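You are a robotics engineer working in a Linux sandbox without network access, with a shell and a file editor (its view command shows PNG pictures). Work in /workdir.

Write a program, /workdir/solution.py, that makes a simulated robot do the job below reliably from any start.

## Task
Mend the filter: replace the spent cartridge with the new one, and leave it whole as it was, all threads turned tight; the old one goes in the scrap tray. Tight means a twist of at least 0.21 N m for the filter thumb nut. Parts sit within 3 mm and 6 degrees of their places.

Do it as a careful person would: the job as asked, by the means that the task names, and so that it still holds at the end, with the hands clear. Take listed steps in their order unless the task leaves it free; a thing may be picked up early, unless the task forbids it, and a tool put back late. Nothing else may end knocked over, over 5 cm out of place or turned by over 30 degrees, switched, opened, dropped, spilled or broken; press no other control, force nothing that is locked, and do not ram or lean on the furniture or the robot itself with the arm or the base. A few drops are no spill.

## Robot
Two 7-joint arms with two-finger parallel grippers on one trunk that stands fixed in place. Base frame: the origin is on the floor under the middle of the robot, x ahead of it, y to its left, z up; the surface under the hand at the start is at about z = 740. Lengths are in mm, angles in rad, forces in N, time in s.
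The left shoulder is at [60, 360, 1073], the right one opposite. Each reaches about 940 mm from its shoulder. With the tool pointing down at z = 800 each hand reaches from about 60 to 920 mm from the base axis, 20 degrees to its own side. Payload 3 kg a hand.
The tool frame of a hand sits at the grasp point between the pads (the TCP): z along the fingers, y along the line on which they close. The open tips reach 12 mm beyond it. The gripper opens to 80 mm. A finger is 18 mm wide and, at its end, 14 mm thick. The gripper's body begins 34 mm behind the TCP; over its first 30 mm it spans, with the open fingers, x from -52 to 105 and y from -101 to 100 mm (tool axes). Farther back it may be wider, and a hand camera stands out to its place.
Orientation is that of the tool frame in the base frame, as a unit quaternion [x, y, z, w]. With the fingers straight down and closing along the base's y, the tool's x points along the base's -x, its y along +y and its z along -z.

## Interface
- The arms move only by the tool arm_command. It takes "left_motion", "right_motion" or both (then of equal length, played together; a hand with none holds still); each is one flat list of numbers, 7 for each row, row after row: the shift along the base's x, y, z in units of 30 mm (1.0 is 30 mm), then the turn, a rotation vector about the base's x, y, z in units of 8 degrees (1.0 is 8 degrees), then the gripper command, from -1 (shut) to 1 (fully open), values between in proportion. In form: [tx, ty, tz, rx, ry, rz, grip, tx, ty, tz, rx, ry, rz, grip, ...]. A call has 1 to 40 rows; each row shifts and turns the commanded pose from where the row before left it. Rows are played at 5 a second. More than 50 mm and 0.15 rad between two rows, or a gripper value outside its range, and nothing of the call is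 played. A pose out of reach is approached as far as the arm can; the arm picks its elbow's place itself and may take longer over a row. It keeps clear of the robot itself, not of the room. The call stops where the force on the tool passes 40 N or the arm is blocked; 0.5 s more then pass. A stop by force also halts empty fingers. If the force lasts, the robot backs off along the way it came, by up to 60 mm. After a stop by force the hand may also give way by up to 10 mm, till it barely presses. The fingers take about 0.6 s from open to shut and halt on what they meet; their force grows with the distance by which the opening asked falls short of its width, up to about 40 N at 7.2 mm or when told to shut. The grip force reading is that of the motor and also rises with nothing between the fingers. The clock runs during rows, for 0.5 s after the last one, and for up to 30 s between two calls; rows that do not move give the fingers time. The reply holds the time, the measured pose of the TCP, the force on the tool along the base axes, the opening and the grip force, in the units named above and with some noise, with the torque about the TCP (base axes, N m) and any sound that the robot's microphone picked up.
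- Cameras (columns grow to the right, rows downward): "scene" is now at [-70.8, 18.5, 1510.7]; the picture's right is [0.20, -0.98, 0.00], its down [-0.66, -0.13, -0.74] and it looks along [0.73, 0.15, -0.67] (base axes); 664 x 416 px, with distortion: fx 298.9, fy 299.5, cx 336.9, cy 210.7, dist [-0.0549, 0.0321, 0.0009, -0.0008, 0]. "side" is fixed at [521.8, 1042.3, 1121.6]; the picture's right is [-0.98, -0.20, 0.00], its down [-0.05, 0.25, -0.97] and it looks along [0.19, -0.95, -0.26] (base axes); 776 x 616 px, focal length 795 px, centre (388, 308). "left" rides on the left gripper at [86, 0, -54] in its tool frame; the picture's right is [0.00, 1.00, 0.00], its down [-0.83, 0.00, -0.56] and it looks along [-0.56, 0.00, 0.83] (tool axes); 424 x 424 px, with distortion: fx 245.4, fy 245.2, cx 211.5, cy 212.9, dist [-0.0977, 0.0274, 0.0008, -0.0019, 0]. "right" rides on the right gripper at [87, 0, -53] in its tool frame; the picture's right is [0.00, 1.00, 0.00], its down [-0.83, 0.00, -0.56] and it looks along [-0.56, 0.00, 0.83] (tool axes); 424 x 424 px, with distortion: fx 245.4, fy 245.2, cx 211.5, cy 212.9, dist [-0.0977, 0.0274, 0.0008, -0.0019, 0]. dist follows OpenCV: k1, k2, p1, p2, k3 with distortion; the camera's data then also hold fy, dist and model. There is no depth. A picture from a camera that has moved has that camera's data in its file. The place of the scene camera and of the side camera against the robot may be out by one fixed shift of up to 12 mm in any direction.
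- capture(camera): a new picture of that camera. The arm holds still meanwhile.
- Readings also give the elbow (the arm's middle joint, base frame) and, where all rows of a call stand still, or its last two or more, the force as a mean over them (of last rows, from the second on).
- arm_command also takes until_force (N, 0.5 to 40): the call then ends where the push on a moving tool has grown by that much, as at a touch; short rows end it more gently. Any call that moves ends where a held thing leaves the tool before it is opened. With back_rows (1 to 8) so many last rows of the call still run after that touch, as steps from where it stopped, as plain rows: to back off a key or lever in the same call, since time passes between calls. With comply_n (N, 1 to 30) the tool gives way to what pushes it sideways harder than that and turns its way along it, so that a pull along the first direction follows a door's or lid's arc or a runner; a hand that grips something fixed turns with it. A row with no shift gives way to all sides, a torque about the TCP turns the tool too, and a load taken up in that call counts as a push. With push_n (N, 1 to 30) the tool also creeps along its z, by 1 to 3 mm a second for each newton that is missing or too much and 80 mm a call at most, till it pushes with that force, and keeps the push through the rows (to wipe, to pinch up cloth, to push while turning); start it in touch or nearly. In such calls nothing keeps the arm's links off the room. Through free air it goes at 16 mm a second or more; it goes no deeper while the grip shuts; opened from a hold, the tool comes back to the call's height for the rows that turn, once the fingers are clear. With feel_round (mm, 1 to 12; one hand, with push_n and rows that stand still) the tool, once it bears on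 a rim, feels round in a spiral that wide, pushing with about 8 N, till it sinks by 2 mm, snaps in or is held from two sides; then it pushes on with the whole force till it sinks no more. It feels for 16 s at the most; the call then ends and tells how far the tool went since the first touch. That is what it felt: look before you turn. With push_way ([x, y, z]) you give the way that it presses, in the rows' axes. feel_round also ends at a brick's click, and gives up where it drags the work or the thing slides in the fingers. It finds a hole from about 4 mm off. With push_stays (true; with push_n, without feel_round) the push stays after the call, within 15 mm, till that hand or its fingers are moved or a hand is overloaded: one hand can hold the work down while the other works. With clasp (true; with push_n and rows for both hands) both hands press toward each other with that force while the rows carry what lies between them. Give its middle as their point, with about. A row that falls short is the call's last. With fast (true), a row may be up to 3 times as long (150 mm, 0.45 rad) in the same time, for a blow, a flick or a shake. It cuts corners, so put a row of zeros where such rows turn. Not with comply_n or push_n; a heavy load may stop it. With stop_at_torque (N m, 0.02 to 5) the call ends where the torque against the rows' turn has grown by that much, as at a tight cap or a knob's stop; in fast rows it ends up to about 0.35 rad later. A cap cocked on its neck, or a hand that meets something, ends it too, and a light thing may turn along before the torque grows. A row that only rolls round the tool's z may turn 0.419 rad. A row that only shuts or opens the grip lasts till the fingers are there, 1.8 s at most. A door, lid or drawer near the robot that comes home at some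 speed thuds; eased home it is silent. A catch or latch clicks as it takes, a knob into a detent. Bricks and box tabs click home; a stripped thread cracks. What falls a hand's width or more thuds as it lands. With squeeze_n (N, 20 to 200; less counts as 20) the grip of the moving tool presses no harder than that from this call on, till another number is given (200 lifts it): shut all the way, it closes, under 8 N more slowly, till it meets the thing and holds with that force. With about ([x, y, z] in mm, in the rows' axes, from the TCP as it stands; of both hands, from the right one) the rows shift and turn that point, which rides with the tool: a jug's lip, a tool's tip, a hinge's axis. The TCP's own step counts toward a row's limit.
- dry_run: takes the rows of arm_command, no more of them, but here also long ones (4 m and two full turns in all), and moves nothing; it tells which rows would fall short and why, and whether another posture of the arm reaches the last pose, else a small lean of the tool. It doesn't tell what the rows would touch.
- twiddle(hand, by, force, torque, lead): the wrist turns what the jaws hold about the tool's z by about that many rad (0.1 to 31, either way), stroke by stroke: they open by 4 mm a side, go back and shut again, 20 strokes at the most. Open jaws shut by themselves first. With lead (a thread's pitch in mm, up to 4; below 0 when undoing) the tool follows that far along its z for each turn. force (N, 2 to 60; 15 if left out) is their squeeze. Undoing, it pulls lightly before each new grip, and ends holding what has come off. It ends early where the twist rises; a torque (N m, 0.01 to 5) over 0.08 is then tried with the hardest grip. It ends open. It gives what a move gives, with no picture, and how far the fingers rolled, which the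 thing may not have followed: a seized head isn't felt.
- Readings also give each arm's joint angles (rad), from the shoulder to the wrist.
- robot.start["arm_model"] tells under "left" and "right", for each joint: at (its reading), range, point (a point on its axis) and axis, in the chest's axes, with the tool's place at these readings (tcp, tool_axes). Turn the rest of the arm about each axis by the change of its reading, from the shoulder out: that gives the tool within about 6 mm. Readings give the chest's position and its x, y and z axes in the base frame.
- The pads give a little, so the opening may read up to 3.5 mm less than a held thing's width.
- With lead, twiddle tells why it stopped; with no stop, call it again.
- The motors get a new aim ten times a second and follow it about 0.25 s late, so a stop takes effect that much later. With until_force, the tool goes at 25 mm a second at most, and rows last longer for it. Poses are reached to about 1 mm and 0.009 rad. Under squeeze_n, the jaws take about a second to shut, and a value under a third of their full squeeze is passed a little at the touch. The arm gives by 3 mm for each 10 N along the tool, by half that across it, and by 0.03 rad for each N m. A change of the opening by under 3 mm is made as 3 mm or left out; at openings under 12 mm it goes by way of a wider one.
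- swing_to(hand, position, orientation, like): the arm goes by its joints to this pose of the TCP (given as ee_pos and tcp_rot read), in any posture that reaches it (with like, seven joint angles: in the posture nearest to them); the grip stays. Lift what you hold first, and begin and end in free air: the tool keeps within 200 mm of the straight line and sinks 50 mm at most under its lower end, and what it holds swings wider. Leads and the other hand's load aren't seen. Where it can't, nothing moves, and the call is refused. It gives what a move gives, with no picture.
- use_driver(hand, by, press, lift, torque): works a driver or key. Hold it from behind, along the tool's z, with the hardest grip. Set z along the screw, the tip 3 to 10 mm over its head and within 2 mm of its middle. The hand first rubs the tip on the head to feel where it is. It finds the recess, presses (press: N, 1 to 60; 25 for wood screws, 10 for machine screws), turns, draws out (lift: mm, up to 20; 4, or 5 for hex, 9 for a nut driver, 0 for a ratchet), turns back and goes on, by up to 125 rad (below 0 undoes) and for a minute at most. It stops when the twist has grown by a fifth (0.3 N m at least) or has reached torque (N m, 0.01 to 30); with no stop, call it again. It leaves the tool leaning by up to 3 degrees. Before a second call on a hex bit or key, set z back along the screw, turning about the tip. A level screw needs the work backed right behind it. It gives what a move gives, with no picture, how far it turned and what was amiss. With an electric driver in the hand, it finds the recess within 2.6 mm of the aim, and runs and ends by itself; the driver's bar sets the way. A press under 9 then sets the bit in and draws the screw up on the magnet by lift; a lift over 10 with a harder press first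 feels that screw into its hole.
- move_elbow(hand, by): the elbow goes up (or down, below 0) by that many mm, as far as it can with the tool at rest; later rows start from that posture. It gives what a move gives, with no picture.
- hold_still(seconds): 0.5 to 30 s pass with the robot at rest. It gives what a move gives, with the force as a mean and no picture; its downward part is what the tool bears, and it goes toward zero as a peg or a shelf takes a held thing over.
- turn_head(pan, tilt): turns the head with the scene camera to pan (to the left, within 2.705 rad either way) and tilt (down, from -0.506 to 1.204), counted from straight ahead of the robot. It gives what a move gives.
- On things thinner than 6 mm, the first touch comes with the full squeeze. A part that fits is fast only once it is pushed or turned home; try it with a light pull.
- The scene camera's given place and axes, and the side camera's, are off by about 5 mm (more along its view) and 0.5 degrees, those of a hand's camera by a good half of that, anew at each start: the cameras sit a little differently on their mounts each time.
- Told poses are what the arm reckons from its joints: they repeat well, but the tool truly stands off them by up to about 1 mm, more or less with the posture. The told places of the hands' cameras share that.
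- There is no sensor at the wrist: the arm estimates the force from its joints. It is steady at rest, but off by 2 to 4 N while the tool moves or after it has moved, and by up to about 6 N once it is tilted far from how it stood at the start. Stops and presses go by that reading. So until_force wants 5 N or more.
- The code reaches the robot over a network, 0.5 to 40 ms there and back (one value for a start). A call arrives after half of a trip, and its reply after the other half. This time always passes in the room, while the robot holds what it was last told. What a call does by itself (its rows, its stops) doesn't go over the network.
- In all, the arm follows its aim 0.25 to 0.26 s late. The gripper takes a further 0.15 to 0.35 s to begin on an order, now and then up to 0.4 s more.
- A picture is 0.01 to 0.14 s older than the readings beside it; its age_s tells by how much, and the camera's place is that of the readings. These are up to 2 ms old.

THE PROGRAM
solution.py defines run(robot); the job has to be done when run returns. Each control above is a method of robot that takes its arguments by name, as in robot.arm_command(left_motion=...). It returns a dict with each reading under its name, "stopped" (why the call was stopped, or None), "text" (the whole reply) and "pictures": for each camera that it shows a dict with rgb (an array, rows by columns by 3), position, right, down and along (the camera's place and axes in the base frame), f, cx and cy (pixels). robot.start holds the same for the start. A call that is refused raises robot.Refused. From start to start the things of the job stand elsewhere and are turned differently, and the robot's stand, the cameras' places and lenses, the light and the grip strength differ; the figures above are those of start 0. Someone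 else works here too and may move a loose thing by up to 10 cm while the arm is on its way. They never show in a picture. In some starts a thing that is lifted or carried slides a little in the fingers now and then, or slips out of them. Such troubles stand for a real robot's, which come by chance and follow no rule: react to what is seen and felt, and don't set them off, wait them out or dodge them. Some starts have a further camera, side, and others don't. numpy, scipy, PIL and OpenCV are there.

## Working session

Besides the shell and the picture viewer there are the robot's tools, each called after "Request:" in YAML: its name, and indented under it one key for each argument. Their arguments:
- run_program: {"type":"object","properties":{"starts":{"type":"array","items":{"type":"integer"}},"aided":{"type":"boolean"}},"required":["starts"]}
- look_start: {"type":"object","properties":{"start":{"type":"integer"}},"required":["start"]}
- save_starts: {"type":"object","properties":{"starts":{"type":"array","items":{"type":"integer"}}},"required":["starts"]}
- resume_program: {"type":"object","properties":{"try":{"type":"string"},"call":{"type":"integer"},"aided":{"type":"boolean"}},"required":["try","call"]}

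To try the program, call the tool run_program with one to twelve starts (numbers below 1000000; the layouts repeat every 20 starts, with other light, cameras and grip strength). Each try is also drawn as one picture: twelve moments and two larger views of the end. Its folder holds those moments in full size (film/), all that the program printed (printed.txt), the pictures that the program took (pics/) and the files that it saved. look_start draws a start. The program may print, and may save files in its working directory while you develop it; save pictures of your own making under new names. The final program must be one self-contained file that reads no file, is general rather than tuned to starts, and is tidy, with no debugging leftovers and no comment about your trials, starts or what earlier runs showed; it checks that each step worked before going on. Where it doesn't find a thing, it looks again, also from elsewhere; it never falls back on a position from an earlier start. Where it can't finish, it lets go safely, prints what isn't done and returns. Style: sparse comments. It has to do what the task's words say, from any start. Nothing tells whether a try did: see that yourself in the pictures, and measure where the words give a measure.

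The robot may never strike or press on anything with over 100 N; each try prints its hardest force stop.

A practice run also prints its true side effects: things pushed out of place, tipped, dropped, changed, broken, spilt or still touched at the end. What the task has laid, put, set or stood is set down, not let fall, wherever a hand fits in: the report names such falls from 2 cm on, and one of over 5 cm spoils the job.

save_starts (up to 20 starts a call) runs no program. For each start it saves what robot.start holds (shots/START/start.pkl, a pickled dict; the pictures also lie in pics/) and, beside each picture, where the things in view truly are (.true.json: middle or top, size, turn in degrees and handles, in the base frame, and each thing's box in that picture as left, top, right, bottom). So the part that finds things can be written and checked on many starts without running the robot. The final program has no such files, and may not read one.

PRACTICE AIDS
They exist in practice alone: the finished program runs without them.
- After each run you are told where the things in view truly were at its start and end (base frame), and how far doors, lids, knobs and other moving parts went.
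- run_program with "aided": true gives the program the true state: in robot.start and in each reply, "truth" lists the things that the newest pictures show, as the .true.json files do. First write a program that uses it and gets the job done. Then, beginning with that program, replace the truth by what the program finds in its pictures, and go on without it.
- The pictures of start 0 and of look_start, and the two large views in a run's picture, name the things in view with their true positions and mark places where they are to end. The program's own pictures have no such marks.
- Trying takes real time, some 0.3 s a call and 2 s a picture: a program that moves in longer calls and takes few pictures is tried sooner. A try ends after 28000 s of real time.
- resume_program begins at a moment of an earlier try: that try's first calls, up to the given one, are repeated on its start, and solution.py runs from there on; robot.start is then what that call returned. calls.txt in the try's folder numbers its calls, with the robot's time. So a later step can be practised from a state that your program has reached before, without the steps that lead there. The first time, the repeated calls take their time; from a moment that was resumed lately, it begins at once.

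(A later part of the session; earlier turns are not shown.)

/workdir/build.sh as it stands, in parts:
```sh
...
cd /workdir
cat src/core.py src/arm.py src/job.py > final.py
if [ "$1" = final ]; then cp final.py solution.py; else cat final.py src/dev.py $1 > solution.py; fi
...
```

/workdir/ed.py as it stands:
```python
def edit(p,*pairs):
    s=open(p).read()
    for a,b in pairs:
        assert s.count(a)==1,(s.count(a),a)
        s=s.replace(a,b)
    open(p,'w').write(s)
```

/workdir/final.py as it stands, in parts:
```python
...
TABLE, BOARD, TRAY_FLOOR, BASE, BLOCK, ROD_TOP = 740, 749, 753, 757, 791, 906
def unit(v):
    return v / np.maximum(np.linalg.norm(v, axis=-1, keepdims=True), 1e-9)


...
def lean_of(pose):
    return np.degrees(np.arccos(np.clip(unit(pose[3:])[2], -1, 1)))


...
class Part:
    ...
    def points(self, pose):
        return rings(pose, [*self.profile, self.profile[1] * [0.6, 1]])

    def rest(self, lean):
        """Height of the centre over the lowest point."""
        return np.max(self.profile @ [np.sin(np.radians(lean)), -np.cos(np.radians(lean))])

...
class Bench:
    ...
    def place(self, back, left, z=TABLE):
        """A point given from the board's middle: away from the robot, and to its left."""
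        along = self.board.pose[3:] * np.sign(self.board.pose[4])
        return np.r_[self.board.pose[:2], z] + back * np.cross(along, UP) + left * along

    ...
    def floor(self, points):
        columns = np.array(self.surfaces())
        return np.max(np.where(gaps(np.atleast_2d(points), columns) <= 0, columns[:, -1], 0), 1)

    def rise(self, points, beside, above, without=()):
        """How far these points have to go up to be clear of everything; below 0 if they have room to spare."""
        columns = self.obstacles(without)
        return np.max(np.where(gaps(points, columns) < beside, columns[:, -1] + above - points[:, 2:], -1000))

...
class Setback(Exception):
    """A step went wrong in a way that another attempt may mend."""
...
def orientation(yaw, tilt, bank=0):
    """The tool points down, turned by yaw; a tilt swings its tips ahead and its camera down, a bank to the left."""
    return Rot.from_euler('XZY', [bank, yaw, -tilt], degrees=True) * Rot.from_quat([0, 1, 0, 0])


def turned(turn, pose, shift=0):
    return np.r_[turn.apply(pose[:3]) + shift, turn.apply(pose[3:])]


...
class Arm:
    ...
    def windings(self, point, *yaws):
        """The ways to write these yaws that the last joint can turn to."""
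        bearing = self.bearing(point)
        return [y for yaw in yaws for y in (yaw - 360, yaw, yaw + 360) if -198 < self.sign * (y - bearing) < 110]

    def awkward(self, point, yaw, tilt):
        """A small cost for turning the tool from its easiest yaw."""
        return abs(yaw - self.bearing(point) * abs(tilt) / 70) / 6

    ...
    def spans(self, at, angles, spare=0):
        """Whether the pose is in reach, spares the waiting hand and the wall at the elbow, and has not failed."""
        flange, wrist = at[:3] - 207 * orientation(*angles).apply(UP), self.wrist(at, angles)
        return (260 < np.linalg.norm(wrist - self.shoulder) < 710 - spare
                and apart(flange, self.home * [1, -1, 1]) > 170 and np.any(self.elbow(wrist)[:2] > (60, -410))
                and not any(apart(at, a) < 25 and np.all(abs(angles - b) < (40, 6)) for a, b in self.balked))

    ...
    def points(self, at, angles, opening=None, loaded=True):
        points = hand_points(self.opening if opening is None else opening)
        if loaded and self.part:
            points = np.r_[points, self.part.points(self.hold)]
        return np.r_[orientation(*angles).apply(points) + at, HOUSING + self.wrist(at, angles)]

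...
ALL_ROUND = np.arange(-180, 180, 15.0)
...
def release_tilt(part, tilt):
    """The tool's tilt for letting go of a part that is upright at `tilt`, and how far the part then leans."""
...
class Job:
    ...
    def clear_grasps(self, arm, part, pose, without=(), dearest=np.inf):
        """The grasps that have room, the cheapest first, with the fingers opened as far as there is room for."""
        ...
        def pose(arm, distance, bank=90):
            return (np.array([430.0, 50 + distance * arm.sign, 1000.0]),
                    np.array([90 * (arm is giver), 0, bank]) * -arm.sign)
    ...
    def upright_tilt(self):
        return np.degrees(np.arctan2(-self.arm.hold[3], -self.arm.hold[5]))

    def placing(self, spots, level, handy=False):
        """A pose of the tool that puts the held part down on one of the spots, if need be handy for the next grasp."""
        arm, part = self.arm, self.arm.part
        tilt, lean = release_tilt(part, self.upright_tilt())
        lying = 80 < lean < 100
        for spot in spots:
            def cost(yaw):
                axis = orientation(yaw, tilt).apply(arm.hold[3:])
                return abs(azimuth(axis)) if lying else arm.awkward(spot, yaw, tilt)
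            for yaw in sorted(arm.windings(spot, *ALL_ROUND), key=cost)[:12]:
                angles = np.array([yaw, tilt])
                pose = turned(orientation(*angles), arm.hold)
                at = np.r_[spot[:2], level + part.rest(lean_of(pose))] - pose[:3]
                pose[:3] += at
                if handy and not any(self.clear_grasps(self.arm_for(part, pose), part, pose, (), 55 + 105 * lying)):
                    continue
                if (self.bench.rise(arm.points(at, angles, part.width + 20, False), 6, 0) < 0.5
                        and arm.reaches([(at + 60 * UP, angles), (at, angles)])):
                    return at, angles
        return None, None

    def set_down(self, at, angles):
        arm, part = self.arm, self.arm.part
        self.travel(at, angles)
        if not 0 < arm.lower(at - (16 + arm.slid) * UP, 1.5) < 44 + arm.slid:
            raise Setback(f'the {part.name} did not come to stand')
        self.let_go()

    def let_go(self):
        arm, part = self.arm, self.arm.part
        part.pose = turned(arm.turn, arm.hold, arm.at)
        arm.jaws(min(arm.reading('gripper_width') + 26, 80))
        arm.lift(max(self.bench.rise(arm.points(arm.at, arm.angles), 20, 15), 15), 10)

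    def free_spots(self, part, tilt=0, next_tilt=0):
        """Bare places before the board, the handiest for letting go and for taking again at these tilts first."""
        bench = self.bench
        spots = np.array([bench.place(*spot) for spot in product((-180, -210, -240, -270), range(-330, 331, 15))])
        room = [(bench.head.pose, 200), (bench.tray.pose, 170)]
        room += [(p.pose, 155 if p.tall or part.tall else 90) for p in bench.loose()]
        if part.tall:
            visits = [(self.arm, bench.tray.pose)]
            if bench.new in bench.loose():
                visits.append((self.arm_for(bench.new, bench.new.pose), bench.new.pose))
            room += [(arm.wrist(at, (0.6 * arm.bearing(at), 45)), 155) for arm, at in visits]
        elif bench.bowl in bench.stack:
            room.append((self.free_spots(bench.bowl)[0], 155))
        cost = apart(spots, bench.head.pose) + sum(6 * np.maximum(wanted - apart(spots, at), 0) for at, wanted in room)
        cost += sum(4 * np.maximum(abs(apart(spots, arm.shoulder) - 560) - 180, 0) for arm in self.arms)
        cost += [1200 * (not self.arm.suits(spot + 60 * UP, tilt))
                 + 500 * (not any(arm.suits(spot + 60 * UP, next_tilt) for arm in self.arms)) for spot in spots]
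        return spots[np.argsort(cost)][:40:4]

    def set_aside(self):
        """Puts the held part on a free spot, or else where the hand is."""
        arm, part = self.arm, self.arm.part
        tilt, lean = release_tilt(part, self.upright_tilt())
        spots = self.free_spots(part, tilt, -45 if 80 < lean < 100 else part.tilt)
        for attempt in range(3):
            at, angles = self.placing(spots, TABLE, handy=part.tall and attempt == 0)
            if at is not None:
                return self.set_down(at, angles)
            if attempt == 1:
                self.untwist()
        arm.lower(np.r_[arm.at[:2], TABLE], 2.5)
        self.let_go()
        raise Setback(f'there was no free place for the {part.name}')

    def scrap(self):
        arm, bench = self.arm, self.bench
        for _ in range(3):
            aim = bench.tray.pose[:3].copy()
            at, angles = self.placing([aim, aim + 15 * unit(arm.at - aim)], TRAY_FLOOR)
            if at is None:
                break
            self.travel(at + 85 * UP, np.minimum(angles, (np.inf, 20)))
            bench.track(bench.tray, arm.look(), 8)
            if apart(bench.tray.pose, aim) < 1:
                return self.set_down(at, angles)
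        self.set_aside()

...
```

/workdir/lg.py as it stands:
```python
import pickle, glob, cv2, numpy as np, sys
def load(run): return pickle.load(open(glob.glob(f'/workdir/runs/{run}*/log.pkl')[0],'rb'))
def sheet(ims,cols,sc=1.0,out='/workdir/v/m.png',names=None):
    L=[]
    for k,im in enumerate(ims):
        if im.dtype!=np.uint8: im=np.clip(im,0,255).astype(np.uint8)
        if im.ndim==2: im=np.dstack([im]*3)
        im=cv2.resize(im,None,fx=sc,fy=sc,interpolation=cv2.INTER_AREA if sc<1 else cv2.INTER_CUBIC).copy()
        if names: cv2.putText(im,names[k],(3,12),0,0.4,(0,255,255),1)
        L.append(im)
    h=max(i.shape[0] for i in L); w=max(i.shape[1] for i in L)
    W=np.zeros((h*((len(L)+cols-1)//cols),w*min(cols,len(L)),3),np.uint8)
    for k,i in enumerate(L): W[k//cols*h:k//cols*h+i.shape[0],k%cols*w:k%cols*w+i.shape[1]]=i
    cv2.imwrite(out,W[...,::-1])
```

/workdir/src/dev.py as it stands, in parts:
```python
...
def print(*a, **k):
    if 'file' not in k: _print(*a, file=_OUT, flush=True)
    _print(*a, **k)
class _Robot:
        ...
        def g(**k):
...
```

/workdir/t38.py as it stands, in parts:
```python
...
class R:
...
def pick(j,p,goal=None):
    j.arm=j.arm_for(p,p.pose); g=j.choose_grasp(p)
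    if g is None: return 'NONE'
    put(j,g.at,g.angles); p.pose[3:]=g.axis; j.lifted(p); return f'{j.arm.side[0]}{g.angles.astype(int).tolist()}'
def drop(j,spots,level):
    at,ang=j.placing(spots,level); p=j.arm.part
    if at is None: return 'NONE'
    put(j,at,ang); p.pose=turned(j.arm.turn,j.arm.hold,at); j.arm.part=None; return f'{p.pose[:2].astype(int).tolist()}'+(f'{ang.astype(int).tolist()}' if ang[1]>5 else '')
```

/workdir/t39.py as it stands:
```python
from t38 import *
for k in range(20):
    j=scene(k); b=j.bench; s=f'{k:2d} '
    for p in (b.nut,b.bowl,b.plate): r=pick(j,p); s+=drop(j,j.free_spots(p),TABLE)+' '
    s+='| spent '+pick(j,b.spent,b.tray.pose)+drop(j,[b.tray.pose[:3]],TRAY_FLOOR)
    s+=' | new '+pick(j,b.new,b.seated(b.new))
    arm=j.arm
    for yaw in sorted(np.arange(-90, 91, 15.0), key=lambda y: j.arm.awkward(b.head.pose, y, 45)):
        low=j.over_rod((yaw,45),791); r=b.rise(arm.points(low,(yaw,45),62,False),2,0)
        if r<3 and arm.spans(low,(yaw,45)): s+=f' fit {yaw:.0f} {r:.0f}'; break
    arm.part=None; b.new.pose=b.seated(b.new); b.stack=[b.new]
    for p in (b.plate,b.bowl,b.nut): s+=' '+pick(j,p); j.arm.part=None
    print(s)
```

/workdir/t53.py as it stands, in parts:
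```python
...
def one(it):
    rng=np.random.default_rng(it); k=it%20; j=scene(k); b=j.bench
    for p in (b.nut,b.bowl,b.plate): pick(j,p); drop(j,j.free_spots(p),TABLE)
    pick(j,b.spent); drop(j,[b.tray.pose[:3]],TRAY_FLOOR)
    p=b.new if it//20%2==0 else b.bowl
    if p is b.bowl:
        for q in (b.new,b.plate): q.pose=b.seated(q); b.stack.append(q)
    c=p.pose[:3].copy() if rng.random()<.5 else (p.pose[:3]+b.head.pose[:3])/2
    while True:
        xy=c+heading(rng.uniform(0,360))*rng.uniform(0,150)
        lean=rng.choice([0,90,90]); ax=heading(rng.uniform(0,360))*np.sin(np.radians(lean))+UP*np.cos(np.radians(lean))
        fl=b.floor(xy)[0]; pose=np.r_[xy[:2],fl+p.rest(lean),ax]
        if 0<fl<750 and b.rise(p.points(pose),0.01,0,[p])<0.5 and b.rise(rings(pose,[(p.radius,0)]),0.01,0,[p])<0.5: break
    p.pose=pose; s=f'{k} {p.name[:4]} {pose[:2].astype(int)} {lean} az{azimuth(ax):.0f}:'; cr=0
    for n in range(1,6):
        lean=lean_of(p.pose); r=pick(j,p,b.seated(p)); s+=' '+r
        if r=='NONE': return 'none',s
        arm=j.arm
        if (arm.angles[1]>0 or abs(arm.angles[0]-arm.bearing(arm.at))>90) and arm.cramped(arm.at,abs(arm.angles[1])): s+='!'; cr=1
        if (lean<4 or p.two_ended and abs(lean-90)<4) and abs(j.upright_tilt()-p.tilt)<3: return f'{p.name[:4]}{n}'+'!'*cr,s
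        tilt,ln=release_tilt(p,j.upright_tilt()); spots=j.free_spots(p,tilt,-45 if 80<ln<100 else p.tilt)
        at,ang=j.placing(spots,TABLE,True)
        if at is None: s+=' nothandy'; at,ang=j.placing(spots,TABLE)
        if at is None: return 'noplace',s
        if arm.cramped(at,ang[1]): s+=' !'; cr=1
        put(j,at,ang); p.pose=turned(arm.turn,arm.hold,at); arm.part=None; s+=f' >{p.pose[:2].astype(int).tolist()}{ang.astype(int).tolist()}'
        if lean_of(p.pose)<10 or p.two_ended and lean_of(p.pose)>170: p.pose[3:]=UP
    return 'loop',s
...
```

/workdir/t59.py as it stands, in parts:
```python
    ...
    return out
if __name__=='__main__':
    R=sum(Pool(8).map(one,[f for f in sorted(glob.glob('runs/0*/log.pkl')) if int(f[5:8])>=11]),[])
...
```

```bash
cd /workdir && cat > t60.py <<'E'
from t38 import *
from lg import load
def job_of(e,k):
    j=Job(R(k)); B=j.bench
    for t in (B.board,B.head,B.tray,*B.parts): t.pose=None if e['poses'][t.name] is None else e['poses'][t.name].copy()
    B.stack=[p for p in (B.spent,B.new,B.plate,B.bowl,B.nut) if p.name in e['stack']]
    return j
if __name__=='__main__':
    L=load('043_start12'); e=L[43]; j=job_of(e,12); b=j.bench
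    print(e['tag'],{k:None if v is None else v[:3].round() for k,v in e['poses'].items()})
    for arm in j.arms:
        print(arm.side,[(g.angles.tolist(),round(g.cost)) for g,_ in zip(j.clear_grasps(arm,b.new,b.new.pose),range(6))])
    print(pick(j,b.new)); arm=j.arm; print(j.upright_tilt(),release_tilt(b.new,j.upright_tilt()))
    for spot in j.free_spots(b.new,35,45):
        out=[]
        for yaw in sorted(arm.windings(spot,*ALL_ROUND),key=lambda y:arm.awkward(spot,y,35))[:12]:
            ang=np.array([yaw,35]); pose=turned(orientation(*ang),arm.hold); at=np.r_[spot[:2],740+37.5]-pose[:3]
            out.append((int(yaw),round(b.rise(arm.points(at,ang,62,False),6,0),1),int(arm.spans(at,ang))))
        print(spot[:2],out[:8])
E
python t60.py
```

```text
confirm:new cartridge approach:new cartridge {'board': array([638., -85., 740.]), 'filter head': array([655., -70., 749.]), 'scrap tray': array([606., 117., 749.]), 'thumb nut': array([464.,  16., 748.]), 'bowl': array([ 363., -143.,  789.]), 'pressure plate': array([374.,  22., 747.]), 'spent cartridge': array([603., 124., 790.]), 'new cartridge': array([522.,   4., 786.])}
left [([-15.0, 35.0], 79), ([-30.0, 35.0], 81), ([0.0, 35.0], 82), ([-45.0, 35.0], 83), ([15.0, 35.0], 84), ([-60.0, 35.0], 86)]
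right [([15.0, 35.0], 79), ([0.0, 35.0], 82), ([-15.0, 35.0], 84), ([60.0, 35.0], 86), ([-30.0, 35.0], 87), ([75.0, 35.0], 88)]
l[-15, 35]
35.000000000000014 (np.float64(35.0), np.float64(1.4210854715202004e-14))
[ 445.6 -267.8] [(-30, np.float64(3.9), 0), (-15, np.float64(9.1), 0), (-45, np.float64(56.0), 0), (0, np.float64(27.9), 0), (-60, np.float64(56.0), 1), (15, np.float64(-28.6), 0), (-75, np.float64(56.0), 1), (30, np.float64(-28.6), 0)]
[ 448.4 -222.9] [(-30, np.float64(69.0), 1), (-15, np.float64(69.0), 0), (-45, np.float64(69.0), 1), (0, np.float64(27.9), 0), (-60, np.float64(69.0), 1), (15, np.float64(27.9), 0), (-75, np.float64(27.9), 1), (30, np.float64(24.1), 0)]
[ 417.5 -236. ] [(-30, np.float64(69.0), 0), (-15, np.float64(27.9), 0), (-45, np.float64(69.0), 1), (0, np.float64(27.9), 0), (-60, np.float64(69.0), 1), (15, np.float64(24.1), 0), (-75, np.float64(69.0), 1), (30, np.float64(12.6), 0)]
[ 418.5 -221. ] [(-30, np.float64(69.0), 1), (-15, np.float64(27.9), 0), (-45, np.float64(69.0), 1), (0, np.float64(27.9), 0), (-60, np.float64(69.0), 1), (15, np.float64(24.1), 0), (-75, np.float64(69.0), 1), (30, np.float64(16.4), 0)]
[ 420.4 -191.1] [(-30, np.float64(69.0), 1), (-15, np.float64(62.1), 1), (-45, np.float64(69.0), 1), (0, np.float64(43.3), 0), (-60, np.float64(62.1), 1), (15, np.float64(35.2), 0), (-75, np.float64(54.6), 1), (30, np.float64(35.2), 0)]
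[ 422.4 -161.1] [(-30, np.float64(54.6), 1), (-15, np.float64(62.1), 1), (-45, np.float64(54.6), 1), (0, np.float64(54.6), 1), (-60, np.float64(35.2), 1), (15, np.float64(54.6), 0), (-75, np.float64(51.6), 1), (30, np.float64(37.7), 0)]
[ 356.7 -247.1] [(-30, np.float64(27.9), 1), (-45, np.float64(27.9), 1), (-15, np.float64(20.3), 0), (-60, np.float64(27.9), 1), (0, np.float64(8.8), 0), (-75, np.float64(69.0), 1), (15, np.float64(-15.5), 0), (-90, np.float64(69.0), 1)]
[ 359.6 -202.2] [(-30, np.float64(51.6), 1), (-45, np.float64(37.7), 1), (-15, np.float64(51.6), 1), (-60, np.float64(43.3), 1), (0, np.float64(51.6), 0), (-75, np.float64(54.6), 1), (15, np.float64(51.6), 0), (-90, np.float64(54.6), 1)]
[ 424.3 -131.2] [(-30, np.float64(43.3), 1), (-15, np.float64(54.6), 1), (-45, np.float64(37.7), 1), (0, np.float64(62.1), 1), (-60, np.float64(51.6), 1), (15, np.float64(62.1), 1), (-75, np.float64(51.6), 1), (30, np.float64(54.6), 0)]
[ 391.5 -174.2] [(-30, np.float64(37.7), 1), (-15, np.float64(37.7), 1), (-45, np.float64(43.3), 1), (0, np.float64(51.6), 1), (-60, np.float64(43.3), 1), (15, np.float64(51.6), 0), (-75, np.float64(37.7), 1), (30, np.float64(51.6), 0)]
```

```bash
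cd /workdir && python - <<'E'
from ed import edit
edit('src/job.py',
("def placing(self, spots, level, handy=False):","def placing(self, spots, handy=False):"),
("at = np.r_[spot[:2], level + part.rest(lean_of(pose))] - pose[:3]","at = np.r_[spot[:2], self.bench.floor(spot) + part.rest(lean_of(pose))] - pose[:3]"),
("arm.points(at, angles, part.width + 20, False), 6, 0) < 0.5","arm.points(at, angles, part.width + 20), 6, 0) < 0.5"),
("""        \"\"\"Bare places before the board, the handiest for letting go and for taking again at these tilts first.\"\"\"
        bench = self.bench
        spots = np.array([bench.place(*spot) for spot in product((-180, -210, -240, -270), range(-330, 331, 15))])
""","""        \"\"\"Bare places, the handiest for letting go and for taking again at these tilts first.\"\"\"
        bench = self.bench
        before_board = product((-180, -210, -240, -270), range(-330, 331, 15))
        on_board = product((-60, -20, 20), range(-240, -170, 15)) if part.tilt else []
        spots = np.array([bench.place(*spot) for spot in (*before_board, *on_board)])
"""),
("return spots[np.argsort(cost)][:40:4]","return spots[np.argsort(cost)[np.arange(13) ** 2]]"),
("self.placing(spots, TABLE, handy=","self.placing(spots, handy="),
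("15 * unit(arm.at - aim)], TRAY_FLOOR)","15 * unit(arm.at - aim)])"),
("""        self.let_go()
        raise Setback(f'there was no free place""","""        self.let_go()
        arm.unfit.add(part)
        raise Setback(f'there was no free place"""))
E
./build.sh; awk 'length>120' final.py; sed -i 's/j.placing(spots,level)/j.placing(spots)/' t38.py; grep -n "placing" t53.py; sed -i 's/placing(spots,TABLE,/placing(spots,/; s/placing(spots, TABLE,/placing(spots,/' t53.py; cat t53.py | head -50; timeout 280 python t39.py | cut -c1-230
```

```text
25:        at,ang=j.placing(spots,TABLE,True)
26:        if at is None: s+=' nothandy'; at,ang=j.placing(spots,TABLE)
from t38 import *
from multiprocessing import Pool
from collections import Counter
def one(it):
    rng=np.random.default_rng(it); k=it%20; j=scene(k); b=j.bench
    for p in (b.nut,b.bowl,b.plate): pick(j,p); drop(j,j.free_spots(p),TABLE)
    pick(j,b.spent); drop(j,[b.tray.pose[:3]],TRAY_FLOOR)
    p=b.new if it//20%2==0 else b.bowl
    if p is b.bowl:
        for q in (b.new,b.plate): q.pose=b.seated(q); b.stack.append(q)
    c=p.pose[:3].copy() if rng.random()<.5 else (p.pose[:3]+b.head.pose[:3])/2
    while True:
        xy=c+heading(rng.uniform(0,360))*rng.uniform(0,150)
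        lean=rng.choice([0,90,90]); ax=heading(rng.uniform(0,360))*np.sin(np.radians(lean))+UP*np.cos(np.radians(lean))
        fl=b.floor(xy)[0]; pose=np.r_[xy[:2],fl+p.rest(lean),ax]
        if 0<fl<750 and b.rise(p.points(pose),0.01,0,[p])<0.5 and b.rise(rings(pose,[(p.radius,0)]),0.01,0,[p])<0.5: break
    p.pose=pose; s=f'{k} {p.name[:4]} {pose[:2].astype(int)} {lean} az{azimuth(ax):.0f}:'; cr=0
    for n in range(1,6):
        lean=lean_of(p.pose); r=pick(j,p,b.seated(p)); s+=' '+r
        if r=='NONE': return 'none',s
        arm=j.arm
        if (arm.angles[1]>0 or abs(arm.angles[0]-arm.bearing(arm.at))>90) and arm.cramped(arm.at,abs(arm.angles[1])): s+='!'; cr=1
        if (lean<4 or p.two_ended and abs(lean-90)<4) and abs(j.upright_tilt()-p.tilt)<3: return f'{p.name[:4]}{n}'+'!'*cr,s
        tilt,ln=release_tilt(p,j.upright_tilt()); spots=j.free_spots(p,tilt,-45 if 80<ln<100 else p.tilt)
        at,ang=j.placing(spots,True)
        if at is None: s+=' nothandy'; at,ang=j.placing(spots,TABLE)
        if at is None: return 'noplace',s
        if arm.cramped(at,ang[1]): s+=' !'; cr=1
        put(j,at,ang); p.pose=turned(arm.turn,arm.hold,at); arm.part=None; s+=f' >{p.pose[:2].astype(int).tolist()}{ang.astype(int).tolist()}'
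        if lean_of(p.pose)<10 or p.two_ended and lean_of(p.pose)>170: p.pose[3:]=UP
    return 'loop',s
if __name__=='__main__':
    R=Pool(8).map(one,range(320)); print(Counter(r for r,_ in R))
    for r,s in R:
        if r in('loop','noplace','none') or '!' in r or r[4:5] in '45' or 'nothandy' in s: print(r,s[:200])
 0 [524, 35] [509, 199] [431, 57] | spent l[-15, 45][639, 322][0, 35] | new l[-30, 45] fit -15 -0 l[0, 0] l[0, 0] l[0, 0]
 1 [410, -2] [473, 146] [379, -91] | spent l[-15, 45][614, 239][0, 35] | new l[-15, 45] fit -15 -5 l[0, 0] l[0, 0] l[0, 0]
 2 [445, -71] [448, 123] [443, -161] | spent l[-15, 45][590, 231][0, 35] | new l[-30, 45] fit -15 -7 l[0, 0] l[0, 0] l[0, 0]
 3 [436, 70] [395, -137] [471, 173] | spent l[-15, 45][644, 245][0, 35] | new l[-30, 45] fit -15 -7 l[0, 0] l[0, 0] l[0, 0]
 4 [433, 112] [475, -110] [429, 202] | spent l[-15, 45][595, 292][0, 35] | new l[-30, 45] fit -15 -7 l[0, 0] l[0, 0] l[0, 0]
 5 [544, 142] [472, -118] [520, 50] | spent l[-15, 45][675, 261][0, 35] | new l[-15, 45] fit -15 -7 l[0, 0] l[0, 0] l[0, 0]
 6 [468, -113] [501, 51] [474, 216] | spent l[-15, 45][643, 174][-15, 35] | new l[-30, 45] fit -15 -6 l[0, 0] l[0, 0] l[0, 0]
 7 [440, 97] [412, -171] [401, 10] | spent l[-15, 45][619, 174][-15, 35] | new l[-30, 45] fit -15 -7 l[0, 0] l[0, 0] l[0, 0]
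 8 [498, -65] [478, 130] [410, -15] | spent l[-15, 45][653, 232][0, 35] | new l[-30, 45] fit -15 -5 l[0, 0] l[0, 0] l[0, 0]
 9 [417, 200] [461, 38] [489, -274] | spent l[-15, 45][591, 160][-15, 35] | new r[-6, -45] fit 15 1 l[0, 0] l[0, 0] l[0, 0]
10 [474, -72] [470, 95] [464, 248] | spent l[-15, 45][664, 237][0, 35] | new l[-30, 45] fit -15 -4 l[0, 0] l[0, 0] l[0, 0]
11 [526, 122] [546, -147] [523, 33] | spent l[-15, 45][700, 257][0, 35] | new l[-15, 45] fit -15 -7 l[0, 0] l[0, 0] l[0, 0]
12 [459, 14] [361, -145] [434, 105] | spent l[-30, 45][607, 117][-15, 35] | new l[-30, 45] fit -30 -7 l[0, 0] l[0, 0] l[0, 0]
13 [558, -13] [564, 150] [469, 19] | spent l[-15, 45][708, 286][0, 35] | new l[-30, 45] fit -15 -7 l[0, 0] l[0, 0] l[0, 0]
14 [465, -162] [435, 92] [405, -72] | spent l[-15, 45][604, 203][-15, 35] | new l[-30, 45] fit -15 -7 l[0, 0] l[0, 0] l[0, 0]
15 [456, -104] [430, 75] [455, -194] | spent l[-15, 45][602, 153][-15, 35] | new l[-30, 45] fit -15 -7 l[0, 0] l[0, 0] l[0, 0]
16 [484, -143] [505, 22] [467, 186] | spent l[-30, 45][639, 140][-15, 35] | new l[-30, 45] fit -30 -0 l[0, 0] l[0, 0] l[0, 0]
17 [406, 63] [503, 193] [401, -26] | spent l[-15, 45][649, 311][0, 35] | new l[-15, 45] fit -15 0 l[0, 0] l[0, 0] l[0, 0]
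18 [470, -111] [453, 52] [450, -204] | spent l[-15, 45][581, 176][-15, 35] | new l[-30, 45] fit -15 -7 l[0, 0] l[0, 0] l[0, 0]
19 [469, 56] [482, -137] [432, 144] | spent l[-15, 45][596, 236][0, 35] | new l[-15, 45] fit -15 -7 l[0, 0] l[0, 0] l[0, 0]
```

```bash
cd /workdir && sed -i 's/j.placing(spots,TABLE)/j.placing(spots)/' t53.py && time timeout 560 python t53.py | cut -c1-200 | head -40
```

```text
Counter({'new 1': 100, 'bowl1': 68, 'new 2': 56, 'bowl2': 47, 'bowl3': 21, 'bowl4': 15, 'bowl2!': 8, 'new 2!': 2, 'bowl3!': 1, 'new 3': 1, 'new 1!': 1})
bowl3! 5 bowl [ 504 -118] 90 az1: l[0, 0] >[557, -52][60, 0] l[59, -45]! >[557, -52][-15, 35] l[0, 0]
bowl4 17 bowl [607 149] 90 az115: l[-65, 0] >[502, 178][-150, 0] l[29, -45] >[489, -76][-30, 35] l[0, 0] >[502, 178][0, 8] l[0, 0]
bowl4 1 bowl [385 102] 90 az86: l[-93, 0] >[473, 146][-225, 0] l[-45, -45] >[468, -153][-30, 35] l[0, 0] >[473, 146][0, 8] l[0, 0]
bowl2! 6 bowl [476  55] 90 az-169: l[10, 35]! >[501, 51][-30, -50] l[0, 0]
bowl4 8 bowl [471 112] 90 az-171: l[9, 0] >[476, 101][-165, 0] l[15, -45] >[475, 71][-15, 35] l[0, 0] >[476, 101][0, 9] l[0, 0]
bowl2! 9 bowl [441 -18] 90 az172: l[-8, 35]! >[469, -50][-30, -50] l[0, 0]
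bowl2! 13 bowl [550 188] 90 az79: l[-100, 35]! >[564, 150][-15, -50] l[0, 0]
bowl4 14 bowl [419  25] 90 az-157: l[23, 0] >[405, -12][-150, 0] l[29, -45] >[405, -12][-30, 35] l[0, 0] >[405, -12][0, 8] l[0, 0]
bowl4 17 bowl [578 147] 90 az115: l[-65, 0] >[502, 178][-150, 0] l[29, -45] >[489, -76][-30, 35] l[0, 0] >[502, 178][0, 8] l[0, 0]
new 2! 16 new  [ 625 -260] 90 az-169: r[11, 35]! >[431, -281][15, -50] l[-60, 45]
bowl4 1 bowl [493 185] 90 az106: l[-74, -50] >[473, 146][-225, -50] l[-45, -45] >[468, -153][-30, 35] l[0, 0] >[473, 146][0, 8] l[0, 0]
bowl2! 9 bowl [424 -36] 90 az-173: l[7, 35]! >[469, -50][-30, -50] l[0, 0]
bowl4 13 bowl [638 150] 90 az61: l[61, 0] >[564, 150][-45, 0] l[-45, -45] >[564, 150][-15, 35] l[0, 0] >[564, 150][0, 9] l[0, 0]
bowl2! 14 bowl [561  89] 90 az-141: l[-161, -50]! >[405, -12][-30, 35] l[0, 0]
bowl4 1 bowl [454  69] 90 az145: l[-34, 0] >[473, 146][-225, 0] l[-45, -45] >[468, -153][-30, 35] l[0, 0] >[473, 146][0, 8] l[0, 0]
bowl4 13 bowl [660 119] 90 az84: l[84, -35] >[564, 150][-45, -35] l[-45, -45] >[564, 150][-15, 35] l[0, 0] >[564, 150][0, 9] l[0, 0]
bowl4 1 bowl [457  63] 90 az165: l[-15, 0] >[473, 146][-225, 0] l[-45, -45] >[468, -153][-30, 35] l[0, 0] >[473, 146][0, 8] l[0, 0]
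bowl4 14 bowl [477 123] 90 az106: l[-74, 0] >[405, -12][-150, 0] l[29, -45] >[405, -12][-30, 35] l[0, 0] >[405, -12][0, 8] l[0, 0]
new 2! 1 new  [531 -47] 90 az-114: r[66, 35]! >[588, -140][15, -50] l[-30, 45]
bowl2! 6 bowl [ 566 -114] 90 az-140: r[39, 35]! >[436, -277][15, -50] r[0, 0]
bowl4 14 bowl [427  67] 90 az-47: l[-46, 0] >[405, -12][30, 0] l[29, -45] >[405, -12][-30, 35] l[0, 0] >[405, -12][0, 8] l[0, 0]
new 1! 13 new  [ 697 -133] 90 az4: r[184, -45]!
bowl4 15 bowl [513 -68] 90 az71: r[71, 10] >[432, 195][60, 10] l[59, -45] >[459, 45][-15, 35] l[0, 0] >[459, 60][0, 9] l[0, 0]
bowl4 1 bowl [471 131] 90 az15: l[14, 0] >[473, 146][-45, 0] l[-45, -45] >[468, -153][-30, 35] l[0, 0] >[473, 146][0, 8] l[0, 0]
bowl2! 9 bowl [406 -17] 90 az109: l[-71, 35]! >[469, -50][-30, -50] l[0, 0]
bowl2! 13 bowl [545 146] 90 az-140: l[40, 35]! >[564, 150][-15, -50] l[0, 0]
bowl4 17 bowl [605 173] 90 az110: l[-70, 0] >[502, 178][-150, 0] l[29, -45] >[489, -76][-30, 35] l[0, 0] >[502, 178][0, 8] l[0, 0]
real	1m56.616s
user	3m41.757s
sys	0m6.608s
```

```bash
cd /workdir && cat build.sh && wc -l src/*.py && ls runs | tail -15
```

```text
#!/bin/bash
cd /workdir
cat src/core.py src/arm.py src/job.py > final.py
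if [ "$1" = final ]; then cp final.py solution.py; else cat final.py src/dev.py $1 > solution.py; fi
python -c "import solution"
  276 src/arm.py
  583 src/core.py
   93 src/dev.py
  833 src/job.py
 1785 total
038_start18
038_start4
039_start14
039_start2
040_start14
041_start14
042_start14
043_start1
043_start10
043_start12
043_start15
043_start17
043_start3
043_start6
043_start9
```

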